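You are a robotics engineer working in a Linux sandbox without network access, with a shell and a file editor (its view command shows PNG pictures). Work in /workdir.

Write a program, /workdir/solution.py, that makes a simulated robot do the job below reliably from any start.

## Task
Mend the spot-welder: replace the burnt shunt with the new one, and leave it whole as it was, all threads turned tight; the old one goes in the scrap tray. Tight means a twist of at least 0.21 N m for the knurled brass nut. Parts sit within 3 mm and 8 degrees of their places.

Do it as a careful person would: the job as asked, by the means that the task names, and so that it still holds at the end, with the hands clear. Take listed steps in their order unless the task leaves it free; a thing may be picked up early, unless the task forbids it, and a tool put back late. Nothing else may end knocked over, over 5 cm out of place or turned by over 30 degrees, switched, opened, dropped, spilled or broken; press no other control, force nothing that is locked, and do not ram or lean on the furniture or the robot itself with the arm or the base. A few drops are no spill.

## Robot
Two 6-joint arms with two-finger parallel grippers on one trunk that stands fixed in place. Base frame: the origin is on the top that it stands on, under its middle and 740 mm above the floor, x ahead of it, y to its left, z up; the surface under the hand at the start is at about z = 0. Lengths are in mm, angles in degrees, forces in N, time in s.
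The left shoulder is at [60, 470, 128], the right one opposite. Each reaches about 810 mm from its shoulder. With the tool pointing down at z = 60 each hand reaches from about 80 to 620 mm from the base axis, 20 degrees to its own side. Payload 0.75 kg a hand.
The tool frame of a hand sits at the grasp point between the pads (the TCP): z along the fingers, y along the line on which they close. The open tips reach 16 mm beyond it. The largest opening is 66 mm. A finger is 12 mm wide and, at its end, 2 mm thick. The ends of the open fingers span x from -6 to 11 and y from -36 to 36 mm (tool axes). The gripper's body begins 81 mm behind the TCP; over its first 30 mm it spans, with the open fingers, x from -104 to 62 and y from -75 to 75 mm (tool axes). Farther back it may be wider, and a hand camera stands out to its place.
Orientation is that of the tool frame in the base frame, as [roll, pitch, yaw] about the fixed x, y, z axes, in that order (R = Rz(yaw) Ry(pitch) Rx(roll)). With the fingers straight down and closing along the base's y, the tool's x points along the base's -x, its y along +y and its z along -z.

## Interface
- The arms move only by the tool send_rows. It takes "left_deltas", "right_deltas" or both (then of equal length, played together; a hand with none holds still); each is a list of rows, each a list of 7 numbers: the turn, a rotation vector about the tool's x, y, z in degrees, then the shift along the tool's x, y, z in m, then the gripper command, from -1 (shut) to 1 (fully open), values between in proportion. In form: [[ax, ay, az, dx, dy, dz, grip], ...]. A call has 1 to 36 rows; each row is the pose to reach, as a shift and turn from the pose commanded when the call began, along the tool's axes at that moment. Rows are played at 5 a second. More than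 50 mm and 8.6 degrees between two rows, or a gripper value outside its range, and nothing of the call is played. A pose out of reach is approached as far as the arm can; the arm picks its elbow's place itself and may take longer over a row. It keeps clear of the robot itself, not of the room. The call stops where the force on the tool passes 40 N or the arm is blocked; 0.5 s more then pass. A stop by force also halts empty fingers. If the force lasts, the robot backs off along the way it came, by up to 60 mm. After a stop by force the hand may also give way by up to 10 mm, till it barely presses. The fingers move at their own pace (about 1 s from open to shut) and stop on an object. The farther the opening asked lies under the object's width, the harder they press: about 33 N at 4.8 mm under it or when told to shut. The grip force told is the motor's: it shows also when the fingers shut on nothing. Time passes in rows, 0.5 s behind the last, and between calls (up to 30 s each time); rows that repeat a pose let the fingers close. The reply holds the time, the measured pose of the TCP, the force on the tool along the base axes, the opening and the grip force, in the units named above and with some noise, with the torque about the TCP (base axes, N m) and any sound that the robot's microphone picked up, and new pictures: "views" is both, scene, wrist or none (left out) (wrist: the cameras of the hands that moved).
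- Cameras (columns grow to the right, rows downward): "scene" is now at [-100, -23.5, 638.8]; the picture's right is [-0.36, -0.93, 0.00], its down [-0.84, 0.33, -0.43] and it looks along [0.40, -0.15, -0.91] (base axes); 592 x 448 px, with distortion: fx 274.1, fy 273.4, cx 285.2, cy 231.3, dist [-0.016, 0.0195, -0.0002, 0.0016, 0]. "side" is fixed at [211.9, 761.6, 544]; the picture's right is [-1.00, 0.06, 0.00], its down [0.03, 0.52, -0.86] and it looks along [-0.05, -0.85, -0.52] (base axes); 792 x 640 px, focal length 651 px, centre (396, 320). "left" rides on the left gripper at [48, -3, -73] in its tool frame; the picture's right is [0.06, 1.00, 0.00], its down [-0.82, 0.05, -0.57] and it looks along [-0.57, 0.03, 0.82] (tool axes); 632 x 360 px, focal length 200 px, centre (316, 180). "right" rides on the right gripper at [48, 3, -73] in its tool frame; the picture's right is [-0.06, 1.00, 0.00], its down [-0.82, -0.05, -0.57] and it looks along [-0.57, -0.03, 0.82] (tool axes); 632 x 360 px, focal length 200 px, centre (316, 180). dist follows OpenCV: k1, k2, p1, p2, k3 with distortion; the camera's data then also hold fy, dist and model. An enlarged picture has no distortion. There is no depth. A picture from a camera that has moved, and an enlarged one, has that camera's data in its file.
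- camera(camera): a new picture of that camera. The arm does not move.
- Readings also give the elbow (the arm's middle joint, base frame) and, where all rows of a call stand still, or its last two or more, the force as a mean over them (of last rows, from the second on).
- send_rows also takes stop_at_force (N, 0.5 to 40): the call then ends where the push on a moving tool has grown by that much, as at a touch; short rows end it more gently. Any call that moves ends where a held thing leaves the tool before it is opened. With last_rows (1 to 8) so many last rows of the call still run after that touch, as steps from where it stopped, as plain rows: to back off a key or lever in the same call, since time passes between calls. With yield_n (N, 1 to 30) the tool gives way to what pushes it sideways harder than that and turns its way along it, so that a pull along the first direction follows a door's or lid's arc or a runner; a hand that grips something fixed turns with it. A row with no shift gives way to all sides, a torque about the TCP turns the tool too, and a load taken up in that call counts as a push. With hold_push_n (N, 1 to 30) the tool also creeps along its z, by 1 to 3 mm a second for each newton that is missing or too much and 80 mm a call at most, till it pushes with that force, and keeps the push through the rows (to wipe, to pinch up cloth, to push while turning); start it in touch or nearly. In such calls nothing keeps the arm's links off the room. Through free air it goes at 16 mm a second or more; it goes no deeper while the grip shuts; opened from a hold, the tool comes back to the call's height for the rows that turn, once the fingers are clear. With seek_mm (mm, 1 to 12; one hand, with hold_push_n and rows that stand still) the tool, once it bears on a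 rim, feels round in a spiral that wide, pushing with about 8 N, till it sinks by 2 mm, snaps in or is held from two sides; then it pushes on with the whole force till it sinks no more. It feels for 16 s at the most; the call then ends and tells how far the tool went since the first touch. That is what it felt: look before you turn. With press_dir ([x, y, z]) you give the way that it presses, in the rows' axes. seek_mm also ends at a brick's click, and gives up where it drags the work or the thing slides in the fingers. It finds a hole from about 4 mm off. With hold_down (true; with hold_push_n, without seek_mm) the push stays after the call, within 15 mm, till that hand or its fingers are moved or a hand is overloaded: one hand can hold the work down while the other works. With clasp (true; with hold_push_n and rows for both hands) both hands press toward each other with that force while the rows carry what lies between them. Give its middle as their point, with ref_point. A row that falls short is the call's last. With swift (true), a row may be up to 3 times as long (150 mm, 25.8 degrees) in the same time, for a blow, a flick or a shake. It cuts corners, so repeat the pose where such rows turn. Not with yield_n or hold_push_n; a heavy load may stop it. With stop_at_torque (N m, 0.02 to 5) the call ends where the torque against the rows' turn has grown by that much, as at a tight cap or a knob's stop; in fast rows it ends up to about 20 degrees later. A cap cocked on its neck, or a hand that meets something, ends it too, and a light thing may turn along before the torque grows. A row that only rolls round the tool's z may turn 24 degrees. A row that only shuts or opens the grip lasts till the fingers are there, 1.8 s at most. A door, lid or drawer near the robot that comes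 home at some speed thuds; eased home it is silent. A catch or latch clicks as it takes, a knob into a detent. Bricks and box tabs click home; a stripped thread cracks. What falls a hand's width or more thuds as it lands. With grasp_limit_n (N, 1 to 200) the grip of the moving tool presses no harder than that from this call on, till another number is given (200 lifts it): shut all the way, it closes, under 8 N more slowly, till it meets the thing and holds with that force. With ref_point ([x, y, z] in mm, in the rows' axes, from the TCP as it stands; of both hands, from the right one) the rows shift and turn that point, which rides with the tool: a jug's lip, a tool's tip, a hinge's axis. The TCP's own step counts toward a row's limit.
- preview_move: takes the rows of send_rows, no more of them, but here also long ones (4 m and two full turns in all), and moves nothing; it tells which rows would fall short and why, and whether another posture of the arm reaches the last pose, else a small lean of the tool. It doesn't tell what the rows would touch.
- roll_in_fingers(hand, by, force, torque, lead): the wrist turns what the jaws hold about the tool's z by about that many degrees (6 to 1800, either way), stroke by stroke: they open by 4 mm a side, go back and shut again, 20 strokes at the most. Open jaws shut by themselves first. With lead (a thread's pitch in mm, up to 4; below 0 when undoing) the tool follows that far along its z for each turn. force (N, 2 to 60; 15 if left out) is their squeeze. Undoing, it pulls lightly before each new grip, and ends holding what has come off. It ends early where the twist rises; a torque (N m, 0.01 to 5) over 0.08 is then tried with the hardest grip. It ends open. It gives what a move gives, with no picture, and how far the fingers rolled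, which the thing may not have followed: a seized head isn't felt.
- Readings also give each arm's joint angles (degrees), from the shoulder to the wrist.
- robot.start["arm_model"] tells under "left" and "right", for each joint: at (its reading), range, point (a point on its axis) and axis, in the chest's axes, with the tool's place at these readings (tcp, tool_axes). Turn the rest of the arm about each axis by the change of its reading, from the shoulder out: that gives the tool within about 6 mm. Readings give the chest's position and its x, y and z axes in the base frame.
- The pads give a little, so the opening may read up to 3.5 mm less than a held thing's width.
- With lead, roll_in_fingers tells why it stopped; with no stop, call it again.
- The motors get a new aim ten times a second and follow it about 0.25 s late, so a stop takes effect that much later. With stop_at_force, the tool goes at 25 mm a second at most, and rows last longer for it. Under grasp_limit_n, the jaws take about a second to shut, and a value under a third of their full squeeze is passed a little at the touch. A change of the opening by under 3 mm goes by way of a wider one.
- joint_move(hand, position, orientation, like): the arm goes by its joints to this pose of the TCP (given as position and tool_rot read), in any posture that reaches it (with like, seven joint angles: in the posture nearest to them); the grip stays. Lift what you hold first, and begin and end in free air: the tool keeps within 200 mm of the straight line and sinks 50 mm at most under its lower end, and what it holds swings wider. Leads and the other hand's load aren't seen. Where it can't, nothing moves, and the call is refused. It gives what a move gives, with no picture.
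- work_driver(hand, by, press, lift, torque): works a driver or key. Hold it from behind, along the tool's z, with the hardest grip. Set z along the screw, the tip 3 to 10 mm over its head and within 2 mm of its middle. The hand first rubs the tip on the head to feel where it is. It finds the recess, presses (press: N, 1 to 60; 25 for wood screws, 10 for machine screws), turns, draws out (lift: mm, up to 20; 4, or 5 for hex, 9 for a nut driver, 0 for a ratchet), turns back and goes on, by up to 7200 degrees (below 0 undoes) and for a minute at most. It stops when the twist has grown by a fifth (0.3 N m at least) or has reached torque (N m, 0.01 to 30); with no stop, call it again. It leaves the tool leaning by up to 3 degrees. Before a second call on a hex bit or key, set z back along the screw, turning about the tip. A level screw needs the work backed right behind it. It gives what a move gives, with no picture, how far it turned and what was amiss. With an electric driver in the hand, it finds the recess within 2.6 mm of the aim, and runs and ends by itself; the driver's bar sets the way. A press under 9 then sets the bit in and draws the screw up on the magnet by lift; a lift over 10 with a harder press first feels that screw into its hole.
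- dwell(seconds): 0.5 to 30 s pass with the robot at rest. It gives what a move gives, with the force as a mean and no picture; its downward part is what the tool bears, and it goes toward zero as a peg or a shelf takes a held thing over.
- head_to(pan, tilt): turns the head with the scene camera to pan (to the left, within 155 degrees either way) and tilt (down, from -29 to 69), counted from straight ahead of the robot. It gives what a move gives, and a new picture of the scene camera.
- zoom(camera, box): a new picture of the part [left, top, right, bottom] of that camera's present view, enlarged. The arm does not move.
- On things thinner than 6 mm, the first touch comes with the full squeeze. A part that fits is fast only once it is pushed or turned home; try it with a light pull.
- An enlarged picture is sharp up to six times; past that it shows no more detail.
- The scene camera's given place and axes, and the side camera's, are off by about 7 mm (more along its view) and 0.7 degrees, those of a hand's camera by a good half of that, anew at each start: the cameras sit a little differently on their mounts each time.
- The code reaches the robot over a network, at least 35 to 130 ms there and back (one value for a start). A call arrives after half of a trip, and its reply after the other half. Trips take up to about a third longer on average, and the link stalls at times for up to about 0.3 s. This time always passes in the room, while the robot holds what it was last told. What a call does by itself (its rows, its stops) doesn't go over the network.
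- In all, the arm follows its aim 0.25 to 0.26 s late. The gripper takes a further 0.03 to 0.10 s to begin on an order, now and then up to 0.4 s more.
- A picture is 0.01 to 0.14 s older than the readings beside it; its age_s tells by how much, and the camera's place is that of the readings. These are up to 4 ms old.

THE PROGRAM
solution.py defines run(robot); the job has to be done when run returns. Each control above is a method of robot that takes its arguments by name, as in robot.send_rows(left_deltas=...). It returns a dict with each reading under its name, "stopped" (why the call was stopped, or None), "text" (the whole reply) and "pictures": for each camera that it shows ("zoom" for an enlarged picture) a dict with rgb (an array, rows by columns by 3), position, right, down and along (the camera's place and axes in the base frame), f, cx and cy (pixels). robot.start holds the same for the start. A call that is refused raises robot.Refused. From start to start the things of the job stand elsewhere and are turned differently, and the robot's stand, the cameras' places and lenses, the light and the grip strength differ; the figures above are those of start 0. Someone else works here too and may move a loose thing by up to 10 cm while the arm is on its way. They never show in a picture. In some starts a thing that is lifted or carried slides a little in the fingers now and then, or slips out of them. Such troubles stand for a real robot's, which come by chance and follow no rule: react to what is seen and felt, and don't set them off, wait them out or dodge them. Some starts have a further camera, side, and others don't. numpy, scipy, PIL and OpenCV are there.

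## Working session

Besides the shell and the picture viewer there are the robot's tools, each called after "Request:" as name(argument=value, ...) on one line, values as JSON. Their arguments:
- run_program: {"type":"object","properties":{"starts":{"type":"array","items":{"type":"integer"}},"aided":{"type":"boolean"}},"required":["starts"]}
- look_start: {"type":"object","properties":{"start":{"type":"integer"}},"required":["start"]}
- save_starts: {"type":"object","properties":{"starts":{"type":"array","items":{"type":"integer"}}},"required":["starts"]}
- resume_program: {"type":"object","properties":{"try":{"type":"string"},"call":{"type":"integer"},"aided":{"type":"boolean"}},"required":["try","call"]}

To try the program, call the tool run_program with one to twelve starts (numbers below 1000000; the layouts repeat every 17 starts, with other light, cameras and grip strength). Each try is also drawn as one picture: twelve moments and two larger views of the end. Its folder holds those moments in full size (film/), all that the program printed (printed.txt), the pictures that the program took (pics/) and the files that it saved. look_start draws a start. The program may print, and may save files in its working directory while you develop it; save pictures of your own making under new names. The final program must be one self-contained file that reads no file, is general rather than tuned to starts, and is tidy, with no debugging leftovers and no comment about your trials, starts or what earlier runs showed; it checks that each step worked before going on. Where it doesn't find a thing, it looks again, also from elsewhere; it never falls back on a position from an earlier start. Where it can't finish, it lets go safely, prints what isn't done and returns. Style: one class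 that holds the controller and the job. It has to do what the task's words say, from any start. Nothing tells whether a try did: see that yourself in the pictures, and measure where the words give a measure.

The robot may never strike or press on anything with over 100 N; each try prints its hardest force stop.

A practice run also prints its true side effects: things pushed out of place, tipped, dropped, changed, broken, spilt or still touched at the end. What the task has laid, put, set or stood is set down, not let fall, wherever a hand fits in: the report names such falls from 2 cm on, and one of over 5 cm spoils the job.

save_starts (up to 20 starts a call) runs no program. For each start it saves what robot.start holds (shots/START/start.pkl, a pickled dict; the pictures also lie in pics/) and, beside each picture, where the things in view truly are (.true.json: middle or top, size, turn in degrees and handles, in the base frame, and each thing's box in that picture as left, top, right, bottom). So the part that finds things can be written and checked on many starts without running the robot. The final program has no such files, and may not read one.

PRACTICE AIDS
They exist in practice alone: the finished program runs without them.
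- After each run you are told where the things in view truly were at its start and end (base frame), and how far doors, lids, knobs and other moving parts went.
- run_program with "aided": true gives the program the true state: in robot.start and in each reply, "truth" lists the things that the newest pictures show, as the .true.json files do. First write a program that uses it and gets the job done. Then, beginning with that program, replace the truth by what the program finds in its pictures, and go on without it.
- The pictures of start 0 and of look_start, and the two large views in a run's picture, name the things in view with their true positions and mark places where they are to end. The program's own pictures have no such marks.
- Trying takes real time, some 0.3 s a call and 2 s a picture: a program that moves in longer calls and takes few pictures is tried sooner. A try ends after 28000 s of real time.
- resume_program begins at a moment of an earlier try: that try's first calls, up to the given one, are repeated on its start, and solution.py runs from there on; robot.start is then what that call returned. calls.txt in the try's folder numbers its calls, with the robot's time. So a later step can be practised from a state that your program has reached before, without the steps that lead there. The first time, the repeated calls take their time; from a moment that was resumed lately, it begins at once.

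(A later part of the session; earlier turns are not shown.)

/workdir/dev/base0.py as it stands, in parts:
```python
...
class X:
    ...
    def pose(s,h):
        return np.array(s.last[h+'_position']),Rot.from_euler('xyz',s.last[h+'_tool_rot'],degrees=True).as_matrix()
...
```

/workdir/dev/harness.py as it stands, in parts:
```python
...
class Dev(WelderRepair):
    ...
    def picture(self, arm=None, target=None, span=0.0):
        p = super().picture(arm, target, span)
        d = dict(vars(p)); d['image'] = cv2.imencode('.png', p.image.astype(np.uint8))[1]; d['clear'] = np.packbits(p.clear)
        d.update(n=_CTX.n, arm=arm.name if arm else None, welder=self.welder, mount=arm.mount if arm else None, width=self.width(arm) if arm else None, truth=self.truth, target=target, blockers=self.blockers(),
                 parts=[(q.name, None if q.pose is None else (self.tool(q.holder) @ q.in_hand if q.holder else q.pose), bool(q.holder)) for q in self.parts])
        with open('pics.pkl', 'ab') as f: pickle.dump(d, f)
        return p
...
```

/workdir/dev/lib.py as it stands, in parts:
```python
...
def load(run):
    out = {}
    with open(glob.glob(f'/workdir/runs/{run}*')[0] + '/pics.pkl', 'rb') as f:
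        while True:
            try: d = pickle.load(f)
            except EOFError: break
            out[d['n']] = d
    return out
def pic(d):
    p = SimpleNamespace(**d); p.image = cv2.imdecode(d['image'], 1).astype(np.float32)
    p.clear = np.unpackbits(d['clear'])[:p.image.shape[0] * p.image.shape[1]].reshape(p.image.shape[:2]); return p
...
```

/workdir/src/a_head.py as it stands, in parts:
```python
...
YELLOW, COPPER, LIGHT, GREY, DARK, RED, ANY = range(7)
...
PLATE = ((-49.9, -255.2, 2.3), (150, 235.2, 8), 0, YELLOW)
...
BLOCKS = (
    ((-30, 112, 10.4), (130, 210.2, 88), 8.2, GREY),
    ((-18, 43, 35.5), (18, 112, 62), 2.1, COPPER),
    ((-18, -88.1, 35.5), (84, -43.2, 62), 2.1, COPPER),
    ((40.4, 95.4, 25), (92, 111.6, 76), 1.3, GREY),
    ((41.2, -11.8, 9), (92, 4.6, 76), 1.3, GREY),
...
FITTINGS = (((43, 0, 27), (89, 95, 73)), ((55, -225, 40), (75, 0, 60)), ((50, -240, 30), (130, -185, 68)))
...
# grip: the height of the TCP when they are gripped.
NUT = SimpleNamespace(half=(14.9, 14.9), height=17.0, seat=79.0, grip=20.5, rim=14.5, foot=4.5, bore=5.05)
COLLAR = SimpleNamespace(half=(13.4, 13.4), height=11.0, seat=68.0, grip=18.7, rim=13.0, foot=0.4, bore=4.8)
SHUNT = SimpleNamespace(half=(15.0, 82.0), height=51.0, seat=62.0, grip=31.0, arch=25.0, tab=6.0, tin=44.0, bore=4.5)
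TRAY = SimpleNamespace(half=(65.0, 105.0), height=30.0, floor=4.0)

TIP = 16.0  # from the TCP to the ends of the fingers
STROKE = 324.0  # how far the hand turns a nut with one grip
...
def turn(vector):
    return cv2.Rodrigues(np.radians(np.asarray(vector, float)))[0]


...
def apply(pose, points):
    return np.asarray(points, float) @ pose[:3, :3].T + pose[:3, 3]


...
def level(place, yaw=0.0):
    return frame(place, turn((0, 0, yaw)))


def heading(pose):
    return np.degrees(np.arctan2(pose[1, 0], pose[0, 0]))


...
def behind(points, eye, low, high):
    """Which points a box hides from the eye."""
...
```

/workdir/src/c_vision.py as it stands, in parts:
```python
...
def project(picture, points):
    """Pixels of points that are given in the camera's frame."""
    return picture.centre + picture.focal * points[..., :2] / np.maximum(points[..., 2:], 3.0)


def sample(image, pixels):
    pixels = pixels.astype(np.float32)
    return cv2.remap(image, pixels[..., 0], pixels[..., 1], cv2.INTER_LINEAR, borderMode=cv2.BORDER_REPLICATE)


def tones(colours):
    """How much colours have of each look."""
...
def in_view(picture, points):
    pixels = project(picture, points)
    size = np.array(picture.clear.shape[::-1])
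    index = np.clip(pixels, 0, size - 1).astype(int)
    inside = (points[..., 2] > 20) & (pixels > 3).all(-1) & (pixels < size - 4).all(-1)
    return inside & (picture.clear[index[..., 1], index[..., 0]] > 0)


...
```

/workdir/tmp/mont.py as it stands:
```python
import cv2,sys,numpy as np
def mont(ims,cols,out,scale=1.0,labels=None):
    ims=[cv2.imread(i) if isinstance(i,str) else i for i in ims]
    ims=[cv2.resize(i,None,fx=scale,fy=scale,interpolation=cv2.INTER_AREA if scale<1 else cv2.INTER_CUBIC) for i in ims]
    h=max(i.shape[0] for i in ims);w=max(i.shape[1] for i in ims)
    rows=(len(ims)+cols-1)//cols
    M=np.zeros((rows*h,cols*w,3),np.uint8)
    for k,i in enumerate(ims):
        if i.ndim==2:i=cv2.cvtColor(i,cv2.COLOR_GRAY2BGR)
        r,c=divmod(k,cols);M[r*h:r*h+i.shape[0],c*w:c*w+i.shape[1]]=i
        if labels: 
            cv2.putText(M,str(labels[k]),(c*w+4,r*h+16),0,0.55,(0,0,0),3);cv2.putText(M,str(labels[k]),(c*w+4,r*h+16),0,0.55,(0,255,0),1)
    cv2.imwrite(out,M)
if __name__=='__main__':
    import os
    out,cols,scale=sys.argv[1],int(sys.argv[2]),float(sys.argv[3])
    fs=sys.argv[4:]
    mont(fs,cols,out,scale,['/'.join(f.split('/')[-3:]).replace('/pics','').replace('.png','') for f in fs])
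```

Request:
run_program(starts=[0,1,2,3,5,6,8,9,11,13,15,16], aided=true)

```text
start 0: the program ran to its end; ended at 14 s after 11 calls; force stops 0; side effects: none; picture: runs/015_start0/film.png
truly, at the start (base frame, mm): new shunt middle [88.0, 121.0, 26.0], turned -96.0 degrees; pressure collar middle [263.0, 105.0, 74.0], turned -90.0 degrees; pressure collar middle [263.0, -25.0, 74.0], turned -90.0 degrees; knurled brass nut middle [263.0, 105.0, 88.0], turned -90.0 degrees; knurled brass nut middle [263.0, -25.0, 88.0], turned -90.0 degrees; burnt shunt middle [263.0, 40.0, 88.0], turned -90.0 degrees; scrap tray top [303.0, -315.0, 4.0], turned -90.0 degrees; scrap tray middle [303.0, -315.0, 15.0], turned -90.0 degrees; leaflet middle [578.0, -45.0, 133.0], turned -103.0 degrees; mug middle [588.0, -430.0, 48.0], turned 50.0 degrees
truly, at the end (base frame, mm): new shunt middle [88.0, 121.0, 26.0], turned -96.0 degrees; pressure collar middle [263.0, 105.0, 74.0], turned -90.0 degrees; pressure collar middle [263.0, -25.0, 74.0], turned -90.0 degrees; knurled brass nut middle [263.0, 105.0, 88.0], turned -90.0 degrees; knurled brass nut middle [263.0, -25.0, 88.0], turned -90.0 degrees; burnt shunt middle [263.0, 40.0, 88.0], turned -90.0 degrees; scrap tray top [303.0, -315.0, 4.0], turned -90.0 degrees; scrap tray middle [303.0, -315.0, 15.0], turned -90.0 degrees; mug middle [588.0, -430.0, 48.0], turned 50.0 degrees; dust mask middle [588.0, 510.0, 32.0], turned -70.0 degrees

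start 1: the program ran to its end; ended at 15 s after 11 calls; force stops 0; side effects: none; picture: runs/015_start1/film.png
truly, at the start (base frame, mm): new shunt middle [377.0, 236.0, 26.0], turned -43.0 degrees; pressure collar middle [263.0, 5.0, 74.0], turned -90.0 degrees; pressure collar middle [263.0, -125.0, 74.0], turned -90.0 degrees; knurled brass nut middle [263.0, 5.0, 88.0], turned -90.0 degrees; knurled brass nut middle [263.0, -125.0, 88.0], turned -90.0 degrees; burnt shunt middle [263.0, -60.0, 88.0], turned -90.0 degrees; scrap tray top [303.0, -415.0, 4.0], turned -90.0 degrees; scrap tray middle [303.0, -415.0, 15.0], turned -90.0 degrees; leaflet middle [568.0, -105.0, 133.0], turned -94.0 degrees; mug middle [588.0, -530.0, 48.0], turned 50.0 degrees
truly, at the end (base frame, mm): new shunt middle [377.0, 236.0, 26.0], turned -43.0 degrees; pressure collar middle [263.0, 5.0, 74.0], turned -90.0 degrees; pressure collar middle [263.0, -125.0, 74.0], turned -90.0 degrees; knurled brass nut middle [263.0, 5.0, 88.0], turned -90.0 degrees; knurled brass nut middle [263.0, -125.0, 88.0], turned -90.0 degrees; burnt shunt middle [263.0, -60.0, 88.0], turned -90.0 degrees; scrap tray top [303.0, -415.0, 4.0], turned -90.0 degrees; scrap tray middle [303.0, -415.0, 15.0], turned -90.0 degrees; mug middle [588.0, -530.0, 48.0], turned 50.0 degrees; dust mask middle [588.0, 410.0, 32.0], turned -70.0 degrees

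start 2: the program ran to its end; ended at 15 s after 11 calls; force stops 0; side effects: none; picture: runs/015_start2/film.png
truly, at the start (base frame, mm): new shunt middle [283.0, 305.0, 26.0], turned -151.0 degrees; pressure collar middle [263.0, 5.0, 74.0], turned -90.0 degrees; pressure collar middle [263.0, -125.0, 74.0], turned -90.0 degrees; knurled brass nut middle [263.0, 5.0, 88.0], turned -90.0 degrees; knurled brass nut middle [263.0, -125.0, 88.0], turned -90.0 degrees; burnt shunt middle [263.0, -60.0, 88.0], turned -90.0 degrees; scrap tray top [303.0, -415.0, 4.0], turned -90.0 degrees; leaflet middle [575.0, 37.0, 133.0], turned -103.0 degrees; scrap tray middle [303.0, -415.0, 15.0], turned -90.0 degrees
truly, at the end (base frame, mm): new shunt middle [283.0, 305.0, 26.0], turned -151.0 degrees; pressure collar middle [263.0, 5.0, 74.0], turned -90.0 degrees; pressure collar middle [263.0, -125.0, 74.0], turned -90.0 degrees; knurled brass nut middle [263.0, 5.0, 88.0], turned -90.0 degrees; knurled brass nut middle [263.0, -125.0, 88.0], turned -90.0 degrees; burnt shunt middle [263.0, -60.0, 88.0], turned -90.0 degrees; scrap tray top [303.0, -415.0, 4.0], turned -90.0 degrees; scrap tray middle [303.0, -415.0, 15.0], turned -90.0 degrees; mug middle [588.0, -530.0, 48.0], turned 50.0 degrees; dust mask middle [588.0, 410.0, 32.0], turned -70.0 degrees

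start 3: the program ran to its end; ended at 16 s after 11 calls; force stops 0; side effects: none; picture: runs/015_start3/film.png
truly, at the start (base frame, mm): new shunt middle [379.0, 278.0, 26.0], turned 20.0 degrees; pressure collar middle [263.0, 5.0, 74.0], turned -90.0 degrees; pressure collar middle [263.0, -125.0, 74.0], turned -90.0 degrees; knurled brass nut middle [263.0, 5.0, 88.0], turned -90.0 degrees; knurled brass nut middle [263.0, -125.0, 88.0], turned -90.0 degrees; burnt shunt middle [263.0, -60.0, 88.0], turned -90.0 degrees; scrap tray top [303.0, -415.0, 4.0], turned -90.0 degrees; leaflet middle [557.0, -189.0, 133.0], turned -91.0 degrees; scrap tray middle [303.0, -415.0, 15.0], turned -90.0 degrees
truly, at the end (base frame, mm): new shunt middle [379.0, 278.0, 26.0], turned 20.0 degrees; pressure collar middle [263.0, 5.0, 74.0], turned -90.0 degrees; pressure collar middle [263.0, -125.0, 74.0], turned -90.0 degrees; knurled brass nut middle [263.0, 5.0, 88.0], turned -90.0 degrees; knurled brass nut middle [263.0, -125.0, 88.0], turned -90.0 degrees; burnt shunt middle [263.0, -60.0, 88.0], turned -90.0 degrees; scrap tray top [303.0, -415.0, 4.0], turned -90.0 degrees; scrap tray middle [303.0, -415.0, 15.0], turned -90.0 degrees; mug middle [588.0, -530.0, 48.0], turned 50.0 degrees; dust mask middle [588.0, 410.0, 32.0], turned -70.0 degrees; leaflet middle [557.0, -189.0, 133.0], turned -91.0 degrees

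start 5: the program ran to its end; ended at 15 s after 11 calls; force stops 0; side effects: none; picture: runs/015_start5/film.png
truly, at the start (base frame, mm): new shunt middle [279.0, 409.0, 26.0], turned -159.0 degrees; pressure collar middle [213.0, 105.0, 74.0], turned -90.0 degrees; pressure collar middle [213.0, -25.0, 74.0], turned -90.0 degrees; knurled brass nut middle [213.0, 105.0, 88.0], turned -90.0 degrees; knurled brass nut middle [213.0, -25.0, 88.0], turned -90.0 degrees; burnt shunt middle [213.0, 40.0, 88.0], turned -90.0 degrees; scrap tray top [253.0, -315.0, 4.0], turned -90.0 degrees; leaflet middle [521.0, 115.0, 133.0], turned -101.0 degrees; scrap tray middle [253.0, -315.0, 15.0], turned -90.0 degrees; dust mask middle [538.0, 510.0, 32.0], turned -70.0 degrees; mug middle [538.0, -430.0, 48.0], turned 50.0 degrees
truly, at the end (base frame, mm): new shunt middle [279.0, 409.0, 26.0], turned -159.0 degrees; pressure collar middle [213.0, 105.0, 74.0], turned -90.0 degrees; pressure collar middle [213.0, -25.0, 74.0], turned -90.0 degrees; knurled brass nut middle [213.0, 105.0, 88.0], turned -90.0 degrees; knurled brass nut middle [213.0, -25.0, 88.0], turned -90.0 degrees; burnt shunt middle [213.0, 40.0, 88.0], turned -90.0 degrees; scrap tray top [253.0, -315.0, 4.0], turned -90.0 degrees; scrap tray middle [253.0, -315.0, 15.0], turned -90.0 degrees; mug middle [538.0, -430.0, 48.0], turned 50.0 degrees; dust mask middle [538.0, 510.0, 32.0], turned -70.0 degrees

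start 6: the program ran to its end; ended at 16 s after 11 calls; force stops 0; side effects: none; picture: runs/015_start6/film.png
truly, at the start (base frame, mm): new shunt middle [278.0, 365.0, 26.0], turned -34.0 degrees; pressure collar middle [213.0, 105.0, 74.0], turned -90.0 degrees; pressure collar middle [213.0, -25.0, 74.0], turned -90.0 degrees; knurled brass nut middle [213.0, 105.0, 88.0], turned -90.0 degrees; knurled brass nut middle [213.0, -25.0, 88.0], turned -90.0 degrees; burnt shunt middle [213.0, 40.0, 88.0], turned -90.0 degrees; scrap tray top [253.0, -315.0, 4.0], turned -90.0 degrees; leaflet middle [538.0, -57.0, 133.0], turned -80.0 degrees; scrap tray middle [253.0, -315.0, 15.0], turned -90.0 degrees
truly, at the end (base frame, mm): new shunt middle [278.0, 365.0, 26.0], turned -34.0 degrees; pressure collar middle [213.0, 105.0, 74.0], turned -90.0 degrees; pressure collar middle [213.0, -25.0, 74.0], turned -90.0 degrees; knurled brass nut middle [213.0, 105.0, 88.0], turned -90.0 degrees; knurled brass nut middle [213.0, -25.0, 88.0], turned -90.0 degrees; burnt shunt middle [213.0, 40.0, 88.0], turned -90.0 degrees; scrap tray top [253.0, -315.0, 4.0], turned -90.0 degrees; scrap tray middle [253.0, -315.0, 15.0], turned -90.0 degrees; mug middle [538.0, -430.0, 48.0], turned 50.0 degrees; dust mask middle [538.0, 510.0, 32.0], turned -70.0 degrees

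start 8: the program ran to its end; ended at 15 s after 11 calls; force stops 0; side effects: none; picture: runs/015_start8/film.png
truly, at the start (base frame, mm): new shunt middle [244.0, 359.0, 26.0], turned -152.0 degrees; pressure collar middle [263.0, 155.0, 74.0], turned -90.0 degrees; pressure collar middle [263.0, 25.0, 74.0], turned -90.0 degrees; knurled brass nut middle [263.0, 155.0, 88.0], turned -90.0 degrees; knurled brass nut middle [263.0, 25.0, 88.0], turned -90.0 degrees; burnt shunt middle [263.0, 90.0, 88.0], turned -90.0 degrees; scrap tray top [303.0, -265.0, 4.0], turned -90.0 degrees; scrap tray middle [303.0, -265.0, 15.0], turned -90.0 degrees; leaflet middle [613.0, 99.0, 133.0], turned -89.0 degrees
truly, at the end (base frame, mm): new shunt middle [244.0, 359.0, 26.0], turned -152.0 degrees; pressure collar middle [263.0, 155.0, 74.0], turned -90.0 degrees; pressure collar middle [263.0, 25.0, 74.0], turned -90.0 degrees; knurled brass nut middle [263.0, 155.0, 88.0], turned -90.0 degrees; knurled brass nut middle [263.0, 25.0, 88.0], turned -90.0 degrees; burnt shunt middle [263.0, 90.0, 88.0], turned -90.0 degrees; scrap tray top [303.0, -265.0, 4.0], turned -90.0 degrees; scrap tray middle [303.0, -265.0, 15.0], turned -90.0 degrees; dust mask middle [588.0, 560.0, 32.0], turned -70.0 degrees; mug middle [588.0, -380.0, 48.0], turned 50.0 degrees

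start 9: the program ran to its end; ended at 15 s after 11 calls; force stops 0; side effects: none; picture: runs/015_start9/film.png
truly, at the start (base frame, mm): new shunt middle [101.0, 249.0, 26.0], turned -121.0 degrees; pressure collar middle [263.0, 55.0, 74.0], turned -90.0 degrees; pressure collar middle [263.0, -75.0, 74.0], turned -90.0 degrees; knurled brass nut middle [263.0, 55.0, 88.0], turned -90.0 degrees; knurled brass nut middle [263.0, -75.0, 88.0], turned -90.0 degrees; burnt shunt middle [263.0, -10.0, 88.0], turned -90.0 degrees; scrap tray top [303.0, -365.0, 4.0], turned -90.0 degrees; leaflet middle [570.0, -118.0, 133.0], turned -88.0 degrees; scrap tray middle [303.0, -365.0, 15.0], turned -90.0 degrees
truly, at the end (base frame, mm): new shunt middle [101.0, 249.0, 26.0], turned -121.0 degrees; pressure collar middle [263.0, 55.0, 74.0], turned -90.0 degrees; pressure collar middle [263.0, -75.0, 74.0], turned -90.0 degrees; knurled brass nut middle [263.0, 55.0, 88.0], turned -90.0 degrees; knurled brass nut middle [263.0, -75.0, 88.0], turned -90.0 degrees; burnt shunt middle [263.0, -10.0, 88.0], turned -90.0 degrees; scrap tray top [303.0, -365.0, 4.0], turned -90.0 degrees; scrap tray middle [303.0, -365.0, 15.0], turned -90.0 degrees; mug middle [588.0, -480.0, 48.0], turned 50.0 degrees; dust mask middle [588.0, 460.0, 32.0], turned -70.0 degrees

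start 11: the program ran to its end; ended at 14 s after 11 calls; force stops 0; side effects: none; picture: runs/015_start11/film.png
truly, at the start (base frame, mm): new shunt middle [329.0, 432.0, 26.0], turned -135.0 degrees; pressure collar middle [213.0, 105.0, 74.0], turned -90.0 degrees; pressure collar middle [213.0, -25.0, 74.0], turned -90.0 degrees; knurled brass nut middle [213.0, 105.0, 88.0], turned -90.0 degrees; knurled brass nut middle [213.0, -25.0, 88.0], turned -90.0 degrees; burnt shunt middle [213.0, 40.0, 88.0], turned -90.0 degrees; scrap tray top [253.0, -315.0, 4.0], turned -90.0 degrees; leaflet middle [539.0, -3.0, 133.0], turned -92.0 degrees; scrap tray middle [253.0, -315.0, 15.0], turned -90.0 degrees; dust mask middle [538.0, 510.0, 32.0], turned -70.0 degrees
truly, at the end (base frame, mm): new shunt middle [329.0, 432.0, 26.0], turned -135.0 degrees; pressure collar middle [213.0, 105.0, 74.0], turned -90.0 degrees; pressure collar middle [213.0, -25.0, 74.0], turned -90.0 degrees; knurled brass nut middle [213.0, 105.0, 88.0], turned -90.0 degrees; knurled brass nut middle [213.0, -25.0, 88.0], turned -90.0 degrees; burnt shunt middle [213.0, 40.0, 88.0], turned -90.0 degrees; scrap tray top [253.0, -315.0, 4.0], turned -90.0 degrees; scrap tray middle [253.0, -315.0, 15.0], turned -90.0 degrees; mug middle [538.0, -430.0, 48.0], turned 50.0 degrees; dust mask middle [538.0, 510.0, 32.0], turned -70.0 degrees

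start 13: the program ran to its end; ended at 17 s after 11 calls; force stops 0; side effects: none; picture: runs/015_start13/film.png
truly, at the start (base frame, mm): new shunt middle [403.0, 354.0, 26.0], turned 94.0 degrees; pressure collar middle [263.0, 55.0, 74.0], turned -90.0 degrees; pressure collar middle [263.0, -75.0, 74.0], turned -90.0 degrees; knurled brass nut middle [263.0, 55.0, 88.0], turned -90.0 degrees; knurled brass nut middle [263.0, -75.0, 88.0], turned -90.0 degrees; burnt shunt middle [263.0, -10.0, 88.0], turned -90.0 degrees; scrap tray top [303.0, -365.0, 4.0], turned -90.0 degrees; leaflet middle [576.0, -67.0, 133.0], turned -76.0 degrees; scrap tray middle [303.0, -365.0, 15.0], turned -90.0 degrees
truly, at the end (base frame, mm): new shunt middle [403.0, 354.0, 26.0], turned 94.0 degrees; pressure collar middle [263.0, 55.0, 74.0], turned -90.0 degrees; pressure collar middle [263.0, -75.0, 74.0], turned -90.0 degrees; knurled brass nut middle [263.0, 55.0, 88.0], turned -90.0 degrees; knurled brass nut middle [263.0, -75.0, 88.0], turned -90.0 degrees; burnt shunt middle [263.0, -10.0, 88.0], turned -90.0 degrees; scrap tray top [303.0, -365.0, 4.0], turned -90.0 degrees; scrap tray middle [303.0, -365.0, 15.0], turned -90.0 degrees; mug middle [588.0, -480.0, 48.0], turned 50.0 degrees; dust mask middle [588.0, 460.0, 32.0], turned -70.0 degrees

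start 15: the program ran to its end; ended at 15 s after 11 calls; force stops 0; side effects: none; picture: runs/015_start15/film.png
truly, at the start (base frame, mm): new shunt middle [72.0, 258.0, 26.0], turned 123.0 degrees; pressure collar middle [263.0, 105.0, 74.0], turned -90.0 degrees; pressure collar middle [263.0, -25.0, 74.0], turned -90.0 degrees; knurled brass nut middle [263.0, 105.0, 88.0], turned -90.0 degrees; knurled brass nut middle [263.0, -25.0, 88.0], turned -90.0 degrees; burnt shunt middle [263.0, 40.0, 88.0], turned -90.0 degrees; scrap tray top [303.0, -315.0, 4.0], turned -90.0 degrees; leaflet middle [556.0, 15.0, 133.0], turned -82.0 degrees; scrap tray middle [303.0, -315.0, 15.0], turned -90.0 degrees
truly, at the end (base frame, mm): new shunt middle [72.0, 258.0, 26.0], turned 123.0 degrees; pressure collar middle [263.0, 105.0, 74.0], turned -90.0 degrees; pressure collar middle [263.0, -25.0, 74.0], turned -90.0 degrees; knurled brass nut middle [263.0, 105.0, 88.0], turned -90.0 degrees; knurled brass nut middle [263.0, -25.0, 88.0], turned -90.0 degrees; burnt shunt middle [263.0, 40.0, 88.0], turned -90.0 degrees; scrap tray top [303.0, -315.0, 4.0], turned -90.0 degrees; scrap tray middle [303.0, -315.0, 15.0], turned -90.0 degrees; mug middle [588.0, -430.0, 48.0], turned 50.0 degrees; dust mask middle [588.0, 510.0, 32.0], turned -70.0 degrees

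start 16: the program ran to its end; ended at 16 s after 11 calls; force stops 0; side effects: none; picture: runs/015_start16/film.png
truly, at the start (base frame, mm): new shunt middle [301.0, 408.0, 26.0], turned 11.0 degrees; pressure collar middle [213.0, 105.0, 74.0], turned -90.0 degrees; pressure collar middle [213.0, -25.0, 74.0], turned -90.0 degrees; knurled brass nut middle [213.0, 105.0, 88.0], turned -90.0 degrees; knurled brass nut middle [213.0, -25.0, 88.0], turned -90.0 degrees; burnt shunt middle [213.0, 40.0, 88.0], turned -90.0 degrees; scrap tray top [253.0, -315.0, 4.0], turned -90.0 degrees; leaflet middle [558.0, -90.0, 133.0], turned -101.0 degrees; scrap tray middle [253.0, -315.0, 15.0], turned -90.0 degrees
truly, at the end (base frame, mm): new shunt middle [301.0, 408.0, 26.0], turned 11.0 degrees; pressure collar middle [213.0, 105.0, 74.0], turned -90.0 degrees; pressure collar middle [213.0, -25.0, 74.0], turned -90.0 degrees; knurled brass nut middle [213.0, 105.0, 88.0], turned -90.0 degrees; knurled brass nut middle [213.0, -25.0, 88.0], turned -90.0 degrees; burnt shunt middle [213.0, 40.0, 88.0], turned -90.0 degrees; scrap tray top [253.0, -315.0, 4.0], turned -90.0 degrees; scrap tray middle [253.0, -315.0, 15.0], turned -90.0 degrees; dust mask middle [538.0, 510.0, 32.0], turned -70.0 degrees; mug middle [538.0, -430.0, 48.0], turned 50.0 degrees
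```

```bash
cd /workdir && python3 tmp/mont.py tmp/m.png 3 1.0 $(for s in 0 1 2 3 5 6 8 9 11 13 15 16; do ls runs/015_start$s/snap*; done); grep -h 'fit 2\|welder \[' runs/015_*/out.txt | cut -c1-110
```

```text
[6] fit 2 find_welder share 0.70 593 moved [-0.08 0.25 0.12 0.87 0.32 -1.31] sd [0.06 0.07 0.04 0.14 0.05 0.19
[6] welder [275.73 50.57 0. ] 0.08159957217396638
[6] fit 2 find_welder share 0.72 599 moved [-0.07 -0.03 0.02 0.45 0.09 -0.64] sd [0.04 0.07 0.03 0.12 0.05 0.1
[6] welder [256.02 -66.76 0. ] -0.2648815112328505
[6] fit 2 find_welder share 0.67 583 moved [-0.03 -0.27 -0.22 -1.24 0.37 0.95] sd [0.06 0.08 0.03 0.12 0.06 0.
[6] welder [211.03 58.97 0. ] 0.32597114572317637
[6] fit 2 find_welder share 0.72 578 moved [ 0.01 -0.22 -0.21 -1.26 0.53 0.6 ] sd [0.06 0.07 0.04 0.13 0.05 0.
[6] welder [262.03 -9.75 0. ] -0.6680003747972878
[6] fit 2 find_welder share 0.68 563 moved [-0.12 -0.55 -0.43 -1.46 0.18 1.18] sd [0.06 0.07 0.04 0.13 0.06 0.
[6] welder [261.85 25.5 0. ] -0.5187913793920644
[6] fit 2 find_welder share 0.68 588 moved [-0.09 -0.68 -0.39 -0.37 0.16 0.38] sd [0.06 0.08 0.03 0.12 0.06 0.
[6] welder [213.38 51.59 0. ] 0.131043611679795
[6] fit 2 find_welder share 0.73 602 moved [-0.19 -0.45 -0.37 -1.23 0.35 0.8 ] sd [0.04 0.07 0.03 0.12 0.05 0.
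[6] welder [261.81 -58.67 0. ] 0.5135152111730392
[6] fit 2 find_welder share 0.73 602 moved [ 0.08 0.35 0.27 -0.75 0.01 0.97] sd [0.04 0.07 0.03 0.13 0.05 0.18
[6] welder [264.11 -56.36 0. ] 0.23900209217092971
[6] fit 2 find_welder share 0.69 585 moved [-0.1 -0.37 -0.3 -1.78 0.05 1.52] sd [0.06 0.07 0.04 0.12 0.06 0.18
[6] welder [215.75 43.23 0. ] -0.09132481398288313
[6] fit 2 find_welder share 0.69 583 moved [ 0.19 -0.19 -0.15 -1.88 -0.37 2.01] sd [0.06 0.08 0.04 0.12 0.06 0
[6] welder [209.59 46.28 0. ] -0.19202253151654458
[6] fit 2 find_welder share 0.71 601 moved [-0.14 0.08 0.07 1.41 0.67 -1.46] sd [0.06 0.08 0.04 0.14 0.06 0.2 
[6] welder [262.78 90.99 0. ] 0.3415372755474002
[6] fit 2 find_welder share 0.74 592 moved [-0.11 -0.42 -0.38 -1.57 0.47 1.13] sd [0.06 0.07 0.04 0.13 0.05 0.
[6] welder [264.39 -18.19 0. ] -0.8652891905225392
```

View /workdir/tmp/m.png

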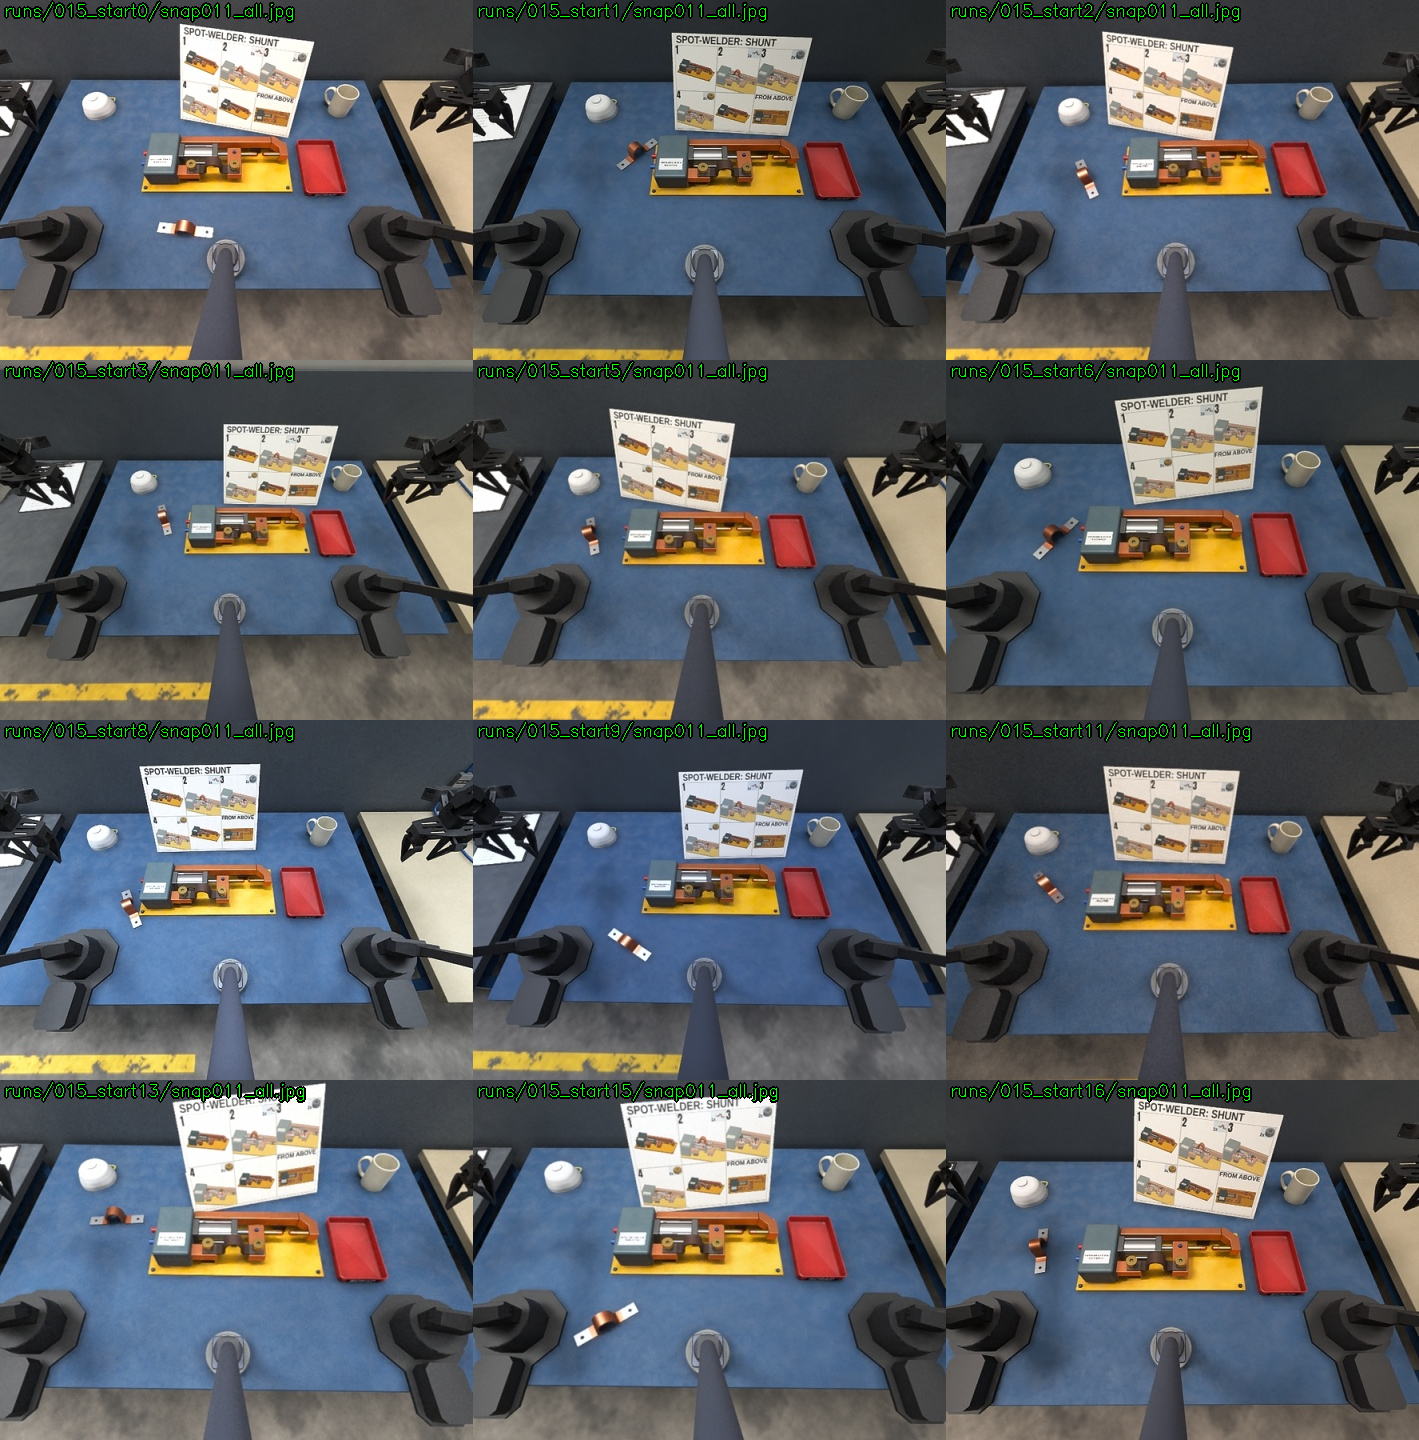

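```bash
cd /workdir && cat >> src/c_vision.py <<'E'


# ---------------------------------------------------------------- maps of the bench

def bench_map(picture, welder, blockers):
    """The bench from above, cell by cell: 1 where something lies on it, -1 where it is bare, 0 where it is hidden."""
    points = apply(welder, CELLS.reshape(-1, 3))
    local = apply(inv(picture.pose), points)
    shown = in_view(picture, local)
    for place, low, high in blockers:
        shown &= ~behind(apply(inv(place), points), apply(inv(place), picture.pose[:3, 3]), low, high)
    shown = shown.reshape(CELLS.shape[:2])
    colours = sample(cv2.GaussianBlur(picture.image, (0, 0), 0.7), project(picture, local.reshape(CELLS.shape)))
    warmth = tones(colours)[..., YELLOW]
    on_plate = ((CELLS > PLATE[0]) & (CELLS < PLATE[1]))[..., :2].all(-1)
    covered = np.zeros(shown.shape, np.float32)
    for ground in (shown & on_plate, shown & ~on_plate):
        near = ground & (norm(CELLS, axis=-1) < 320)
        if near.any():
            usual = np.percentile(warmth[near], 70 if on_plate[near].all() else 30)
            covered[ground] = np.clip(5 * (0.6 - warmth[ground] / usual), -1, 1)
    return covered


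def likely_places(covered, shape, count=4):
    """The poses, in the welder's frame, at which a shape's footprint best suits a map of the bench."""
    side = 2 * int((shape.half[1] + 50) / CELL) + 1
    patch = (np.indices((side, side)).transpose(1, 2, 0) - side // 2) * CELL
    yaws, scores = (0,) if shape.round else range(0, 180, 6), []
    for yaw in yaws:
        turned = abs(patch @ turn((0, 0, yaw))[:2, :2])
        beyond = norm(patch, axis=-1) - shape.half[0] if shape.round else (turned - shape.half).max(-1)
        inside, around = beyond < 0, (beyond > 6) & (beyond < 22)
        kernel = inside / inside.sum() - around / around.sum()
        scores.append(cv2.filter2D(covered, -1, kernel, borderType=cv2.BORDER_CONSTANT))
    best, choice = np.max(scores, 0), np.argmax(scores, 0)
    for _ in range(count):
        cell = np.unravel_index(best.argmax(), best.shape)
        if best[cell] < 0.8:
            return
        yield level((*CELLS[cell][:2], 0), yaws[choice[cell]]), best[cell]
        best[norm(CELLS - CELLS[cell], axis=-1) < 30] = 0
E
python3 - <<'E'
import re
p='/workdir/src/a_head.py'; s=open(p).read()
s=s.replace("NUT = SimpleNamespace(half","NUT = SimpleNamespace(round=True, half").replace("COLLAR = SimpleNamespace(half","COLLAR = SimpleNamespace(round=True, half").replace("SHUNT = SimpleNamespace(half","SHUNT = SimpleNamespace(round=False, half").replace("TRAY = SimpleNamespace(half","TRAY = SimpleNamespace(round=False, half")
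s=s.replace("TIP = 16.0","""# The cells in which the bench round the welder is mapped.
CELL = 3.0
CELLS = np.stack(np.meshgrid(np.arange(-360, 360, CELL), np.arange(-660, 660, CELL), 8.0, indexing="ij"), -1)[:, :, 0]

TIP = 16.0""")
open(p,'w').write(s)
E
cat > tmp/a.py <<'E'
exec(open('/workdir/dev/lib.py').read())
import time
sys.path.insert(0,'tmp'); from mont import mont
ims=[]
for s in (0,1,2,3,5,6,8,9,11,13,15,16):
    D={}
    with open(f'runs/015_start{s}/pics.pkl','rb') as f:
        while True:
            try: d=pickle.load(f); D[d['n']]=d
            except EOFError: break
    p=pic(D[7]); W=p.welder
    T={o['name']:o for o in p.truth if 'centre' in o}; m=np.array(T['burnt shunt']['centre'][:2])
    bl=[(W,b[0],b[1]) for b in BLOCKS]+[(W,*b) for b in FITTINGS]+[(W,(-16,-83,62),(16,83,96)),(W,(-16,-26,62),(16,26,113))]
    t=time.time(); c=bench_map(p,W,bl)
    for sh,n in ((SHUNT,'new shunt'),(TRAY,'scrap tray'),(NUT,None)):
        L=list(likely_places(c,sh))
        print(s,n,p.image.shape,[((q[:2,3]-(np.array(T[n]['centre'][:2])-m if n else 0)).tolist(),round((heading(q)-T[n]['yaw'])%180-90) if n else 0,round(float(v),2)) for q,v in L[:3]], '%.1f'%(time.time()-t))
    ims.append(((c[::-1,::-1]+1)*127).astype(np.uint8))
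mont(ims,3,'tmp/m.png')
E
python3 tmp/a.py
```

```text
0 new shunt (450, 592, 3) [([1.0, 0.0], 0, 1.78), ([4.0, 30.0], 0, 1.35), ([-173.0, 138.0], 6, 1.34)] 0.7
0 scrap tray (450, 592, 3) [([11.0, -11.0], -90, 1.31), ([-211.0, 799.0], 12, 1.19), ([-211.0, -158.0], 0, 1.14)] 1.0
0 None (450, 592, 3) [([-168.0, 150.0], 0, 1.51), ([-183.0, 9.0], 0, 1.43), ([-258.0, -654.0], 0, 1.16)] 1.0
1 new shunt (450, 592, 3) [([-462.0, 73.0], -47, 1.3), ([0.0, 1.0], 1, 1.3), ([-462.0, 43.0], -47, 1.29)] 0.7
1 scrap tray (450, 592, 3) [([14.0, -17.0], -90, 1.27), ([-214.0, -65.0], -6, 1.18), ([242.0, 433.0], -6, 1.11)] 0.9
1 None (450, 592, 3) [([63.0, 345.0], 0, 1.53), ([153.0, 318.0], 0, 1.23), ([84.0, 315.0], 0, 1.17)] 0.9
2 new shunt (450, 592, 3) [([-2.0, 1.0], 1, 1.92), ([-29.0, -14.0], 1, 1.46), ([25.0, 16.0], 1, 1.43)] 0.5
2 scrap tray (450, 592, 3) [([14.0, -20.0], -90, 1.22), ([-211.0, -65.0], -6, 1.18), ([-40.0, 10.0], 0, 1.11)] 0.7
2 None (450, 592, 3) [([-45.0, 330.0], 0, 1.52), ([81.0, 396.0], 0, 1.49), ([-348.0, -552.0], 0, 1.15)] 0.8
3 new shunt (450, 592, 3) [([-2.0, 1.0], -2, 1.86), ([-32.0, -11.0], 4, 1.43), ([28.0, 10.0], -2, 1.37)] 0.7
3 scrap tray (450, 592, 3) [([14.0, -20.0], -90, 1.21), ([-211.0, -65.0], 0, 1.19), ([-40.0, 13.0], 0, 1.14)] 1.0
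3 None (450, 592, 3) [([48.0, 315.0], 0, 1.52), ([180.0, 360.0], 0, 1.46), ([-42.0, -249.0], 0, 1.17)] 1.0
5 new shunt (450, 592, 3) [([-3.0, 0.0], 3, 1.71), ([-414.0, -141.0], 69, 1.34), ([-414.0, -231.0], 69, 1.34)] 0.6
5 scrap tray (450, 592, 3) [([11.0, -8.0], -90, 1.31), ([-163.0, 796.0], 6, 1.18), ([254.0, 571.0], -6, 1.09)] 0.9
5 None (450, 592, 3) [([0.0, 342.0], 0, 1.5), ([132.0, 393.0], 0, 1.46), ([-249.0, -654.0], 0, 1.18)] 0.9
6 new shunt (450, 592, 3) [([-2.0, 2.0], 4, 1.42), ([-413.0, -187.0], -56, 1.34), ([-413.0, -94.0], -56, 1.34)] 0.7
6 scrap tray (450, 592, 3) [([11.0, -8.0], -90, 1.41), ([-163.0, 793.0], 6, 1.11), ([41.0, -8.0], 84, 1.1)] 1.0
6 None (450, 592, 3) [([6.0, 363.0], 0, 1.52), ([123.0, 288.0], 0, 1.48), ([96.0, 357.0], 0, 1.22)] 1.0
8 new shunt (450, 592, 3) [([-2.0, 1.0], 2, 1.74), ([-29.0, -14.0], 2, 1.31), ([25.0, 16.0], 2, 1.25)] 0.5
8 scrap tray (450, 592, 3) [([11.0, -8.0], -90, 1.52), ([-214.0, 748.0], 12, 1.22), ([41.0, -11.0], -90, 1.18)] 0.7
8 None (450, 592, 3) [([42.0, 300.0], 0, 1.5), ([-81.0, 237.0], 0, 1.47), ([237.0, 645.0], 0, 1.27)] 0.7
9 new shunt (450, 592, 3) [([0.0, -1.0], 1, 1.98), ([-15.0, -28.0], 1, 1.5), ([15.0, 26.0], 1, 1.49)] 0.7
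9 scrap tray (450, 592, 3) [([11.0, -11.0], -90, 1.35), ([-214.0, 850.0], 12, 1.21), ([-214.0, -116.0], 0, 1.21)] 0.9
9 None (450, 592, 3) [([-126.0, 318.0], 0, 1.55), ([-198.0, 198.0], 0, 1.54), ([-42.0, 228.0], 0, 1.21)] 1.0
11 new shunt (450, 592, 3) [([-2.0, -2.0], 3, 1.95), ([19.0, 22.0], 3, 1.46), ([-23.0, -26.0], 3, 1.45)] 0.5
11 scrap tray (450, 592, 3) [([11.0, -8.0], -90, 1.34), ([254.0, 439.0], 0, 1.26), ([248.0, 187.0], 0, 1.25)] 0.8
11 None (450, 592, 3) [([66.0, 339.0], 0, 1.51), ([165.0, 441.0], 0, 1.5), ([-246.0, -654.0], 0, 1.19)] 0.8
13 new shunt (450, 592, 3) [([-2.0, -1.0], -4, 1.47), ([-488.0, -631.0], -4, 1.33), ([-488.0, -601.0], -4, 1.32)] 0.7
13 scrap tray (450, 592, 3) [([11.0, -11.0], -90, 1.34), ([-211.0, 835.0], 0, 1.17), ([-211.0, -113.0], 0, 1.13)] 0.9
13 None (450, 592, 3) [([132.0, 432.0], 0, 1.54), ([144.0, 294.0], 0, 1.53), ([183.0, 390.0], 0, 1.26)] 1.0
15 new shunt (450, 592, 3) [([-1.0, -2.0], 3, 1.74), ([-157.0, 19.0], -33, 1.32), ([-157.0, -518.0], -33, 1.31)] 0.5
15 scrap tray (450, 592, 3) [([11.0, -11.0], -90, 1.4), ([-211.0, 799.0], 12, 1.15), ([41.0, -8.0], 84, 1.11)] 0.8
15 None (450, 592, 3) [([-231.0, 276.0], 0, 1.51), ([-153.0, 159.0], 0, 1.51), ([-54.0, -303.0], 0, 1.15)] 0.8
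16 new shunt (450, 592, 3) [([-1.0, 1.0], 1, 1.66), ([-436.0, -230.0], 79, 1.34), ([-436.0, -134.0], 79, 1.34)] 0.7
16 scrap tray (450, 592, 3) [([11.0, -8.0], -90, 1.41), ([248.0, 112.0], -12, 1.19), ([-163.0, 799.0], 12, 1.14)] 0.9
16 None (450, 592, 3) [([18.0, 354.0], 0, 1.53), ([156.0, 378.0], 0, 1.5), ([-54.0, -303.0], 0, 1.14)] 0.9
```

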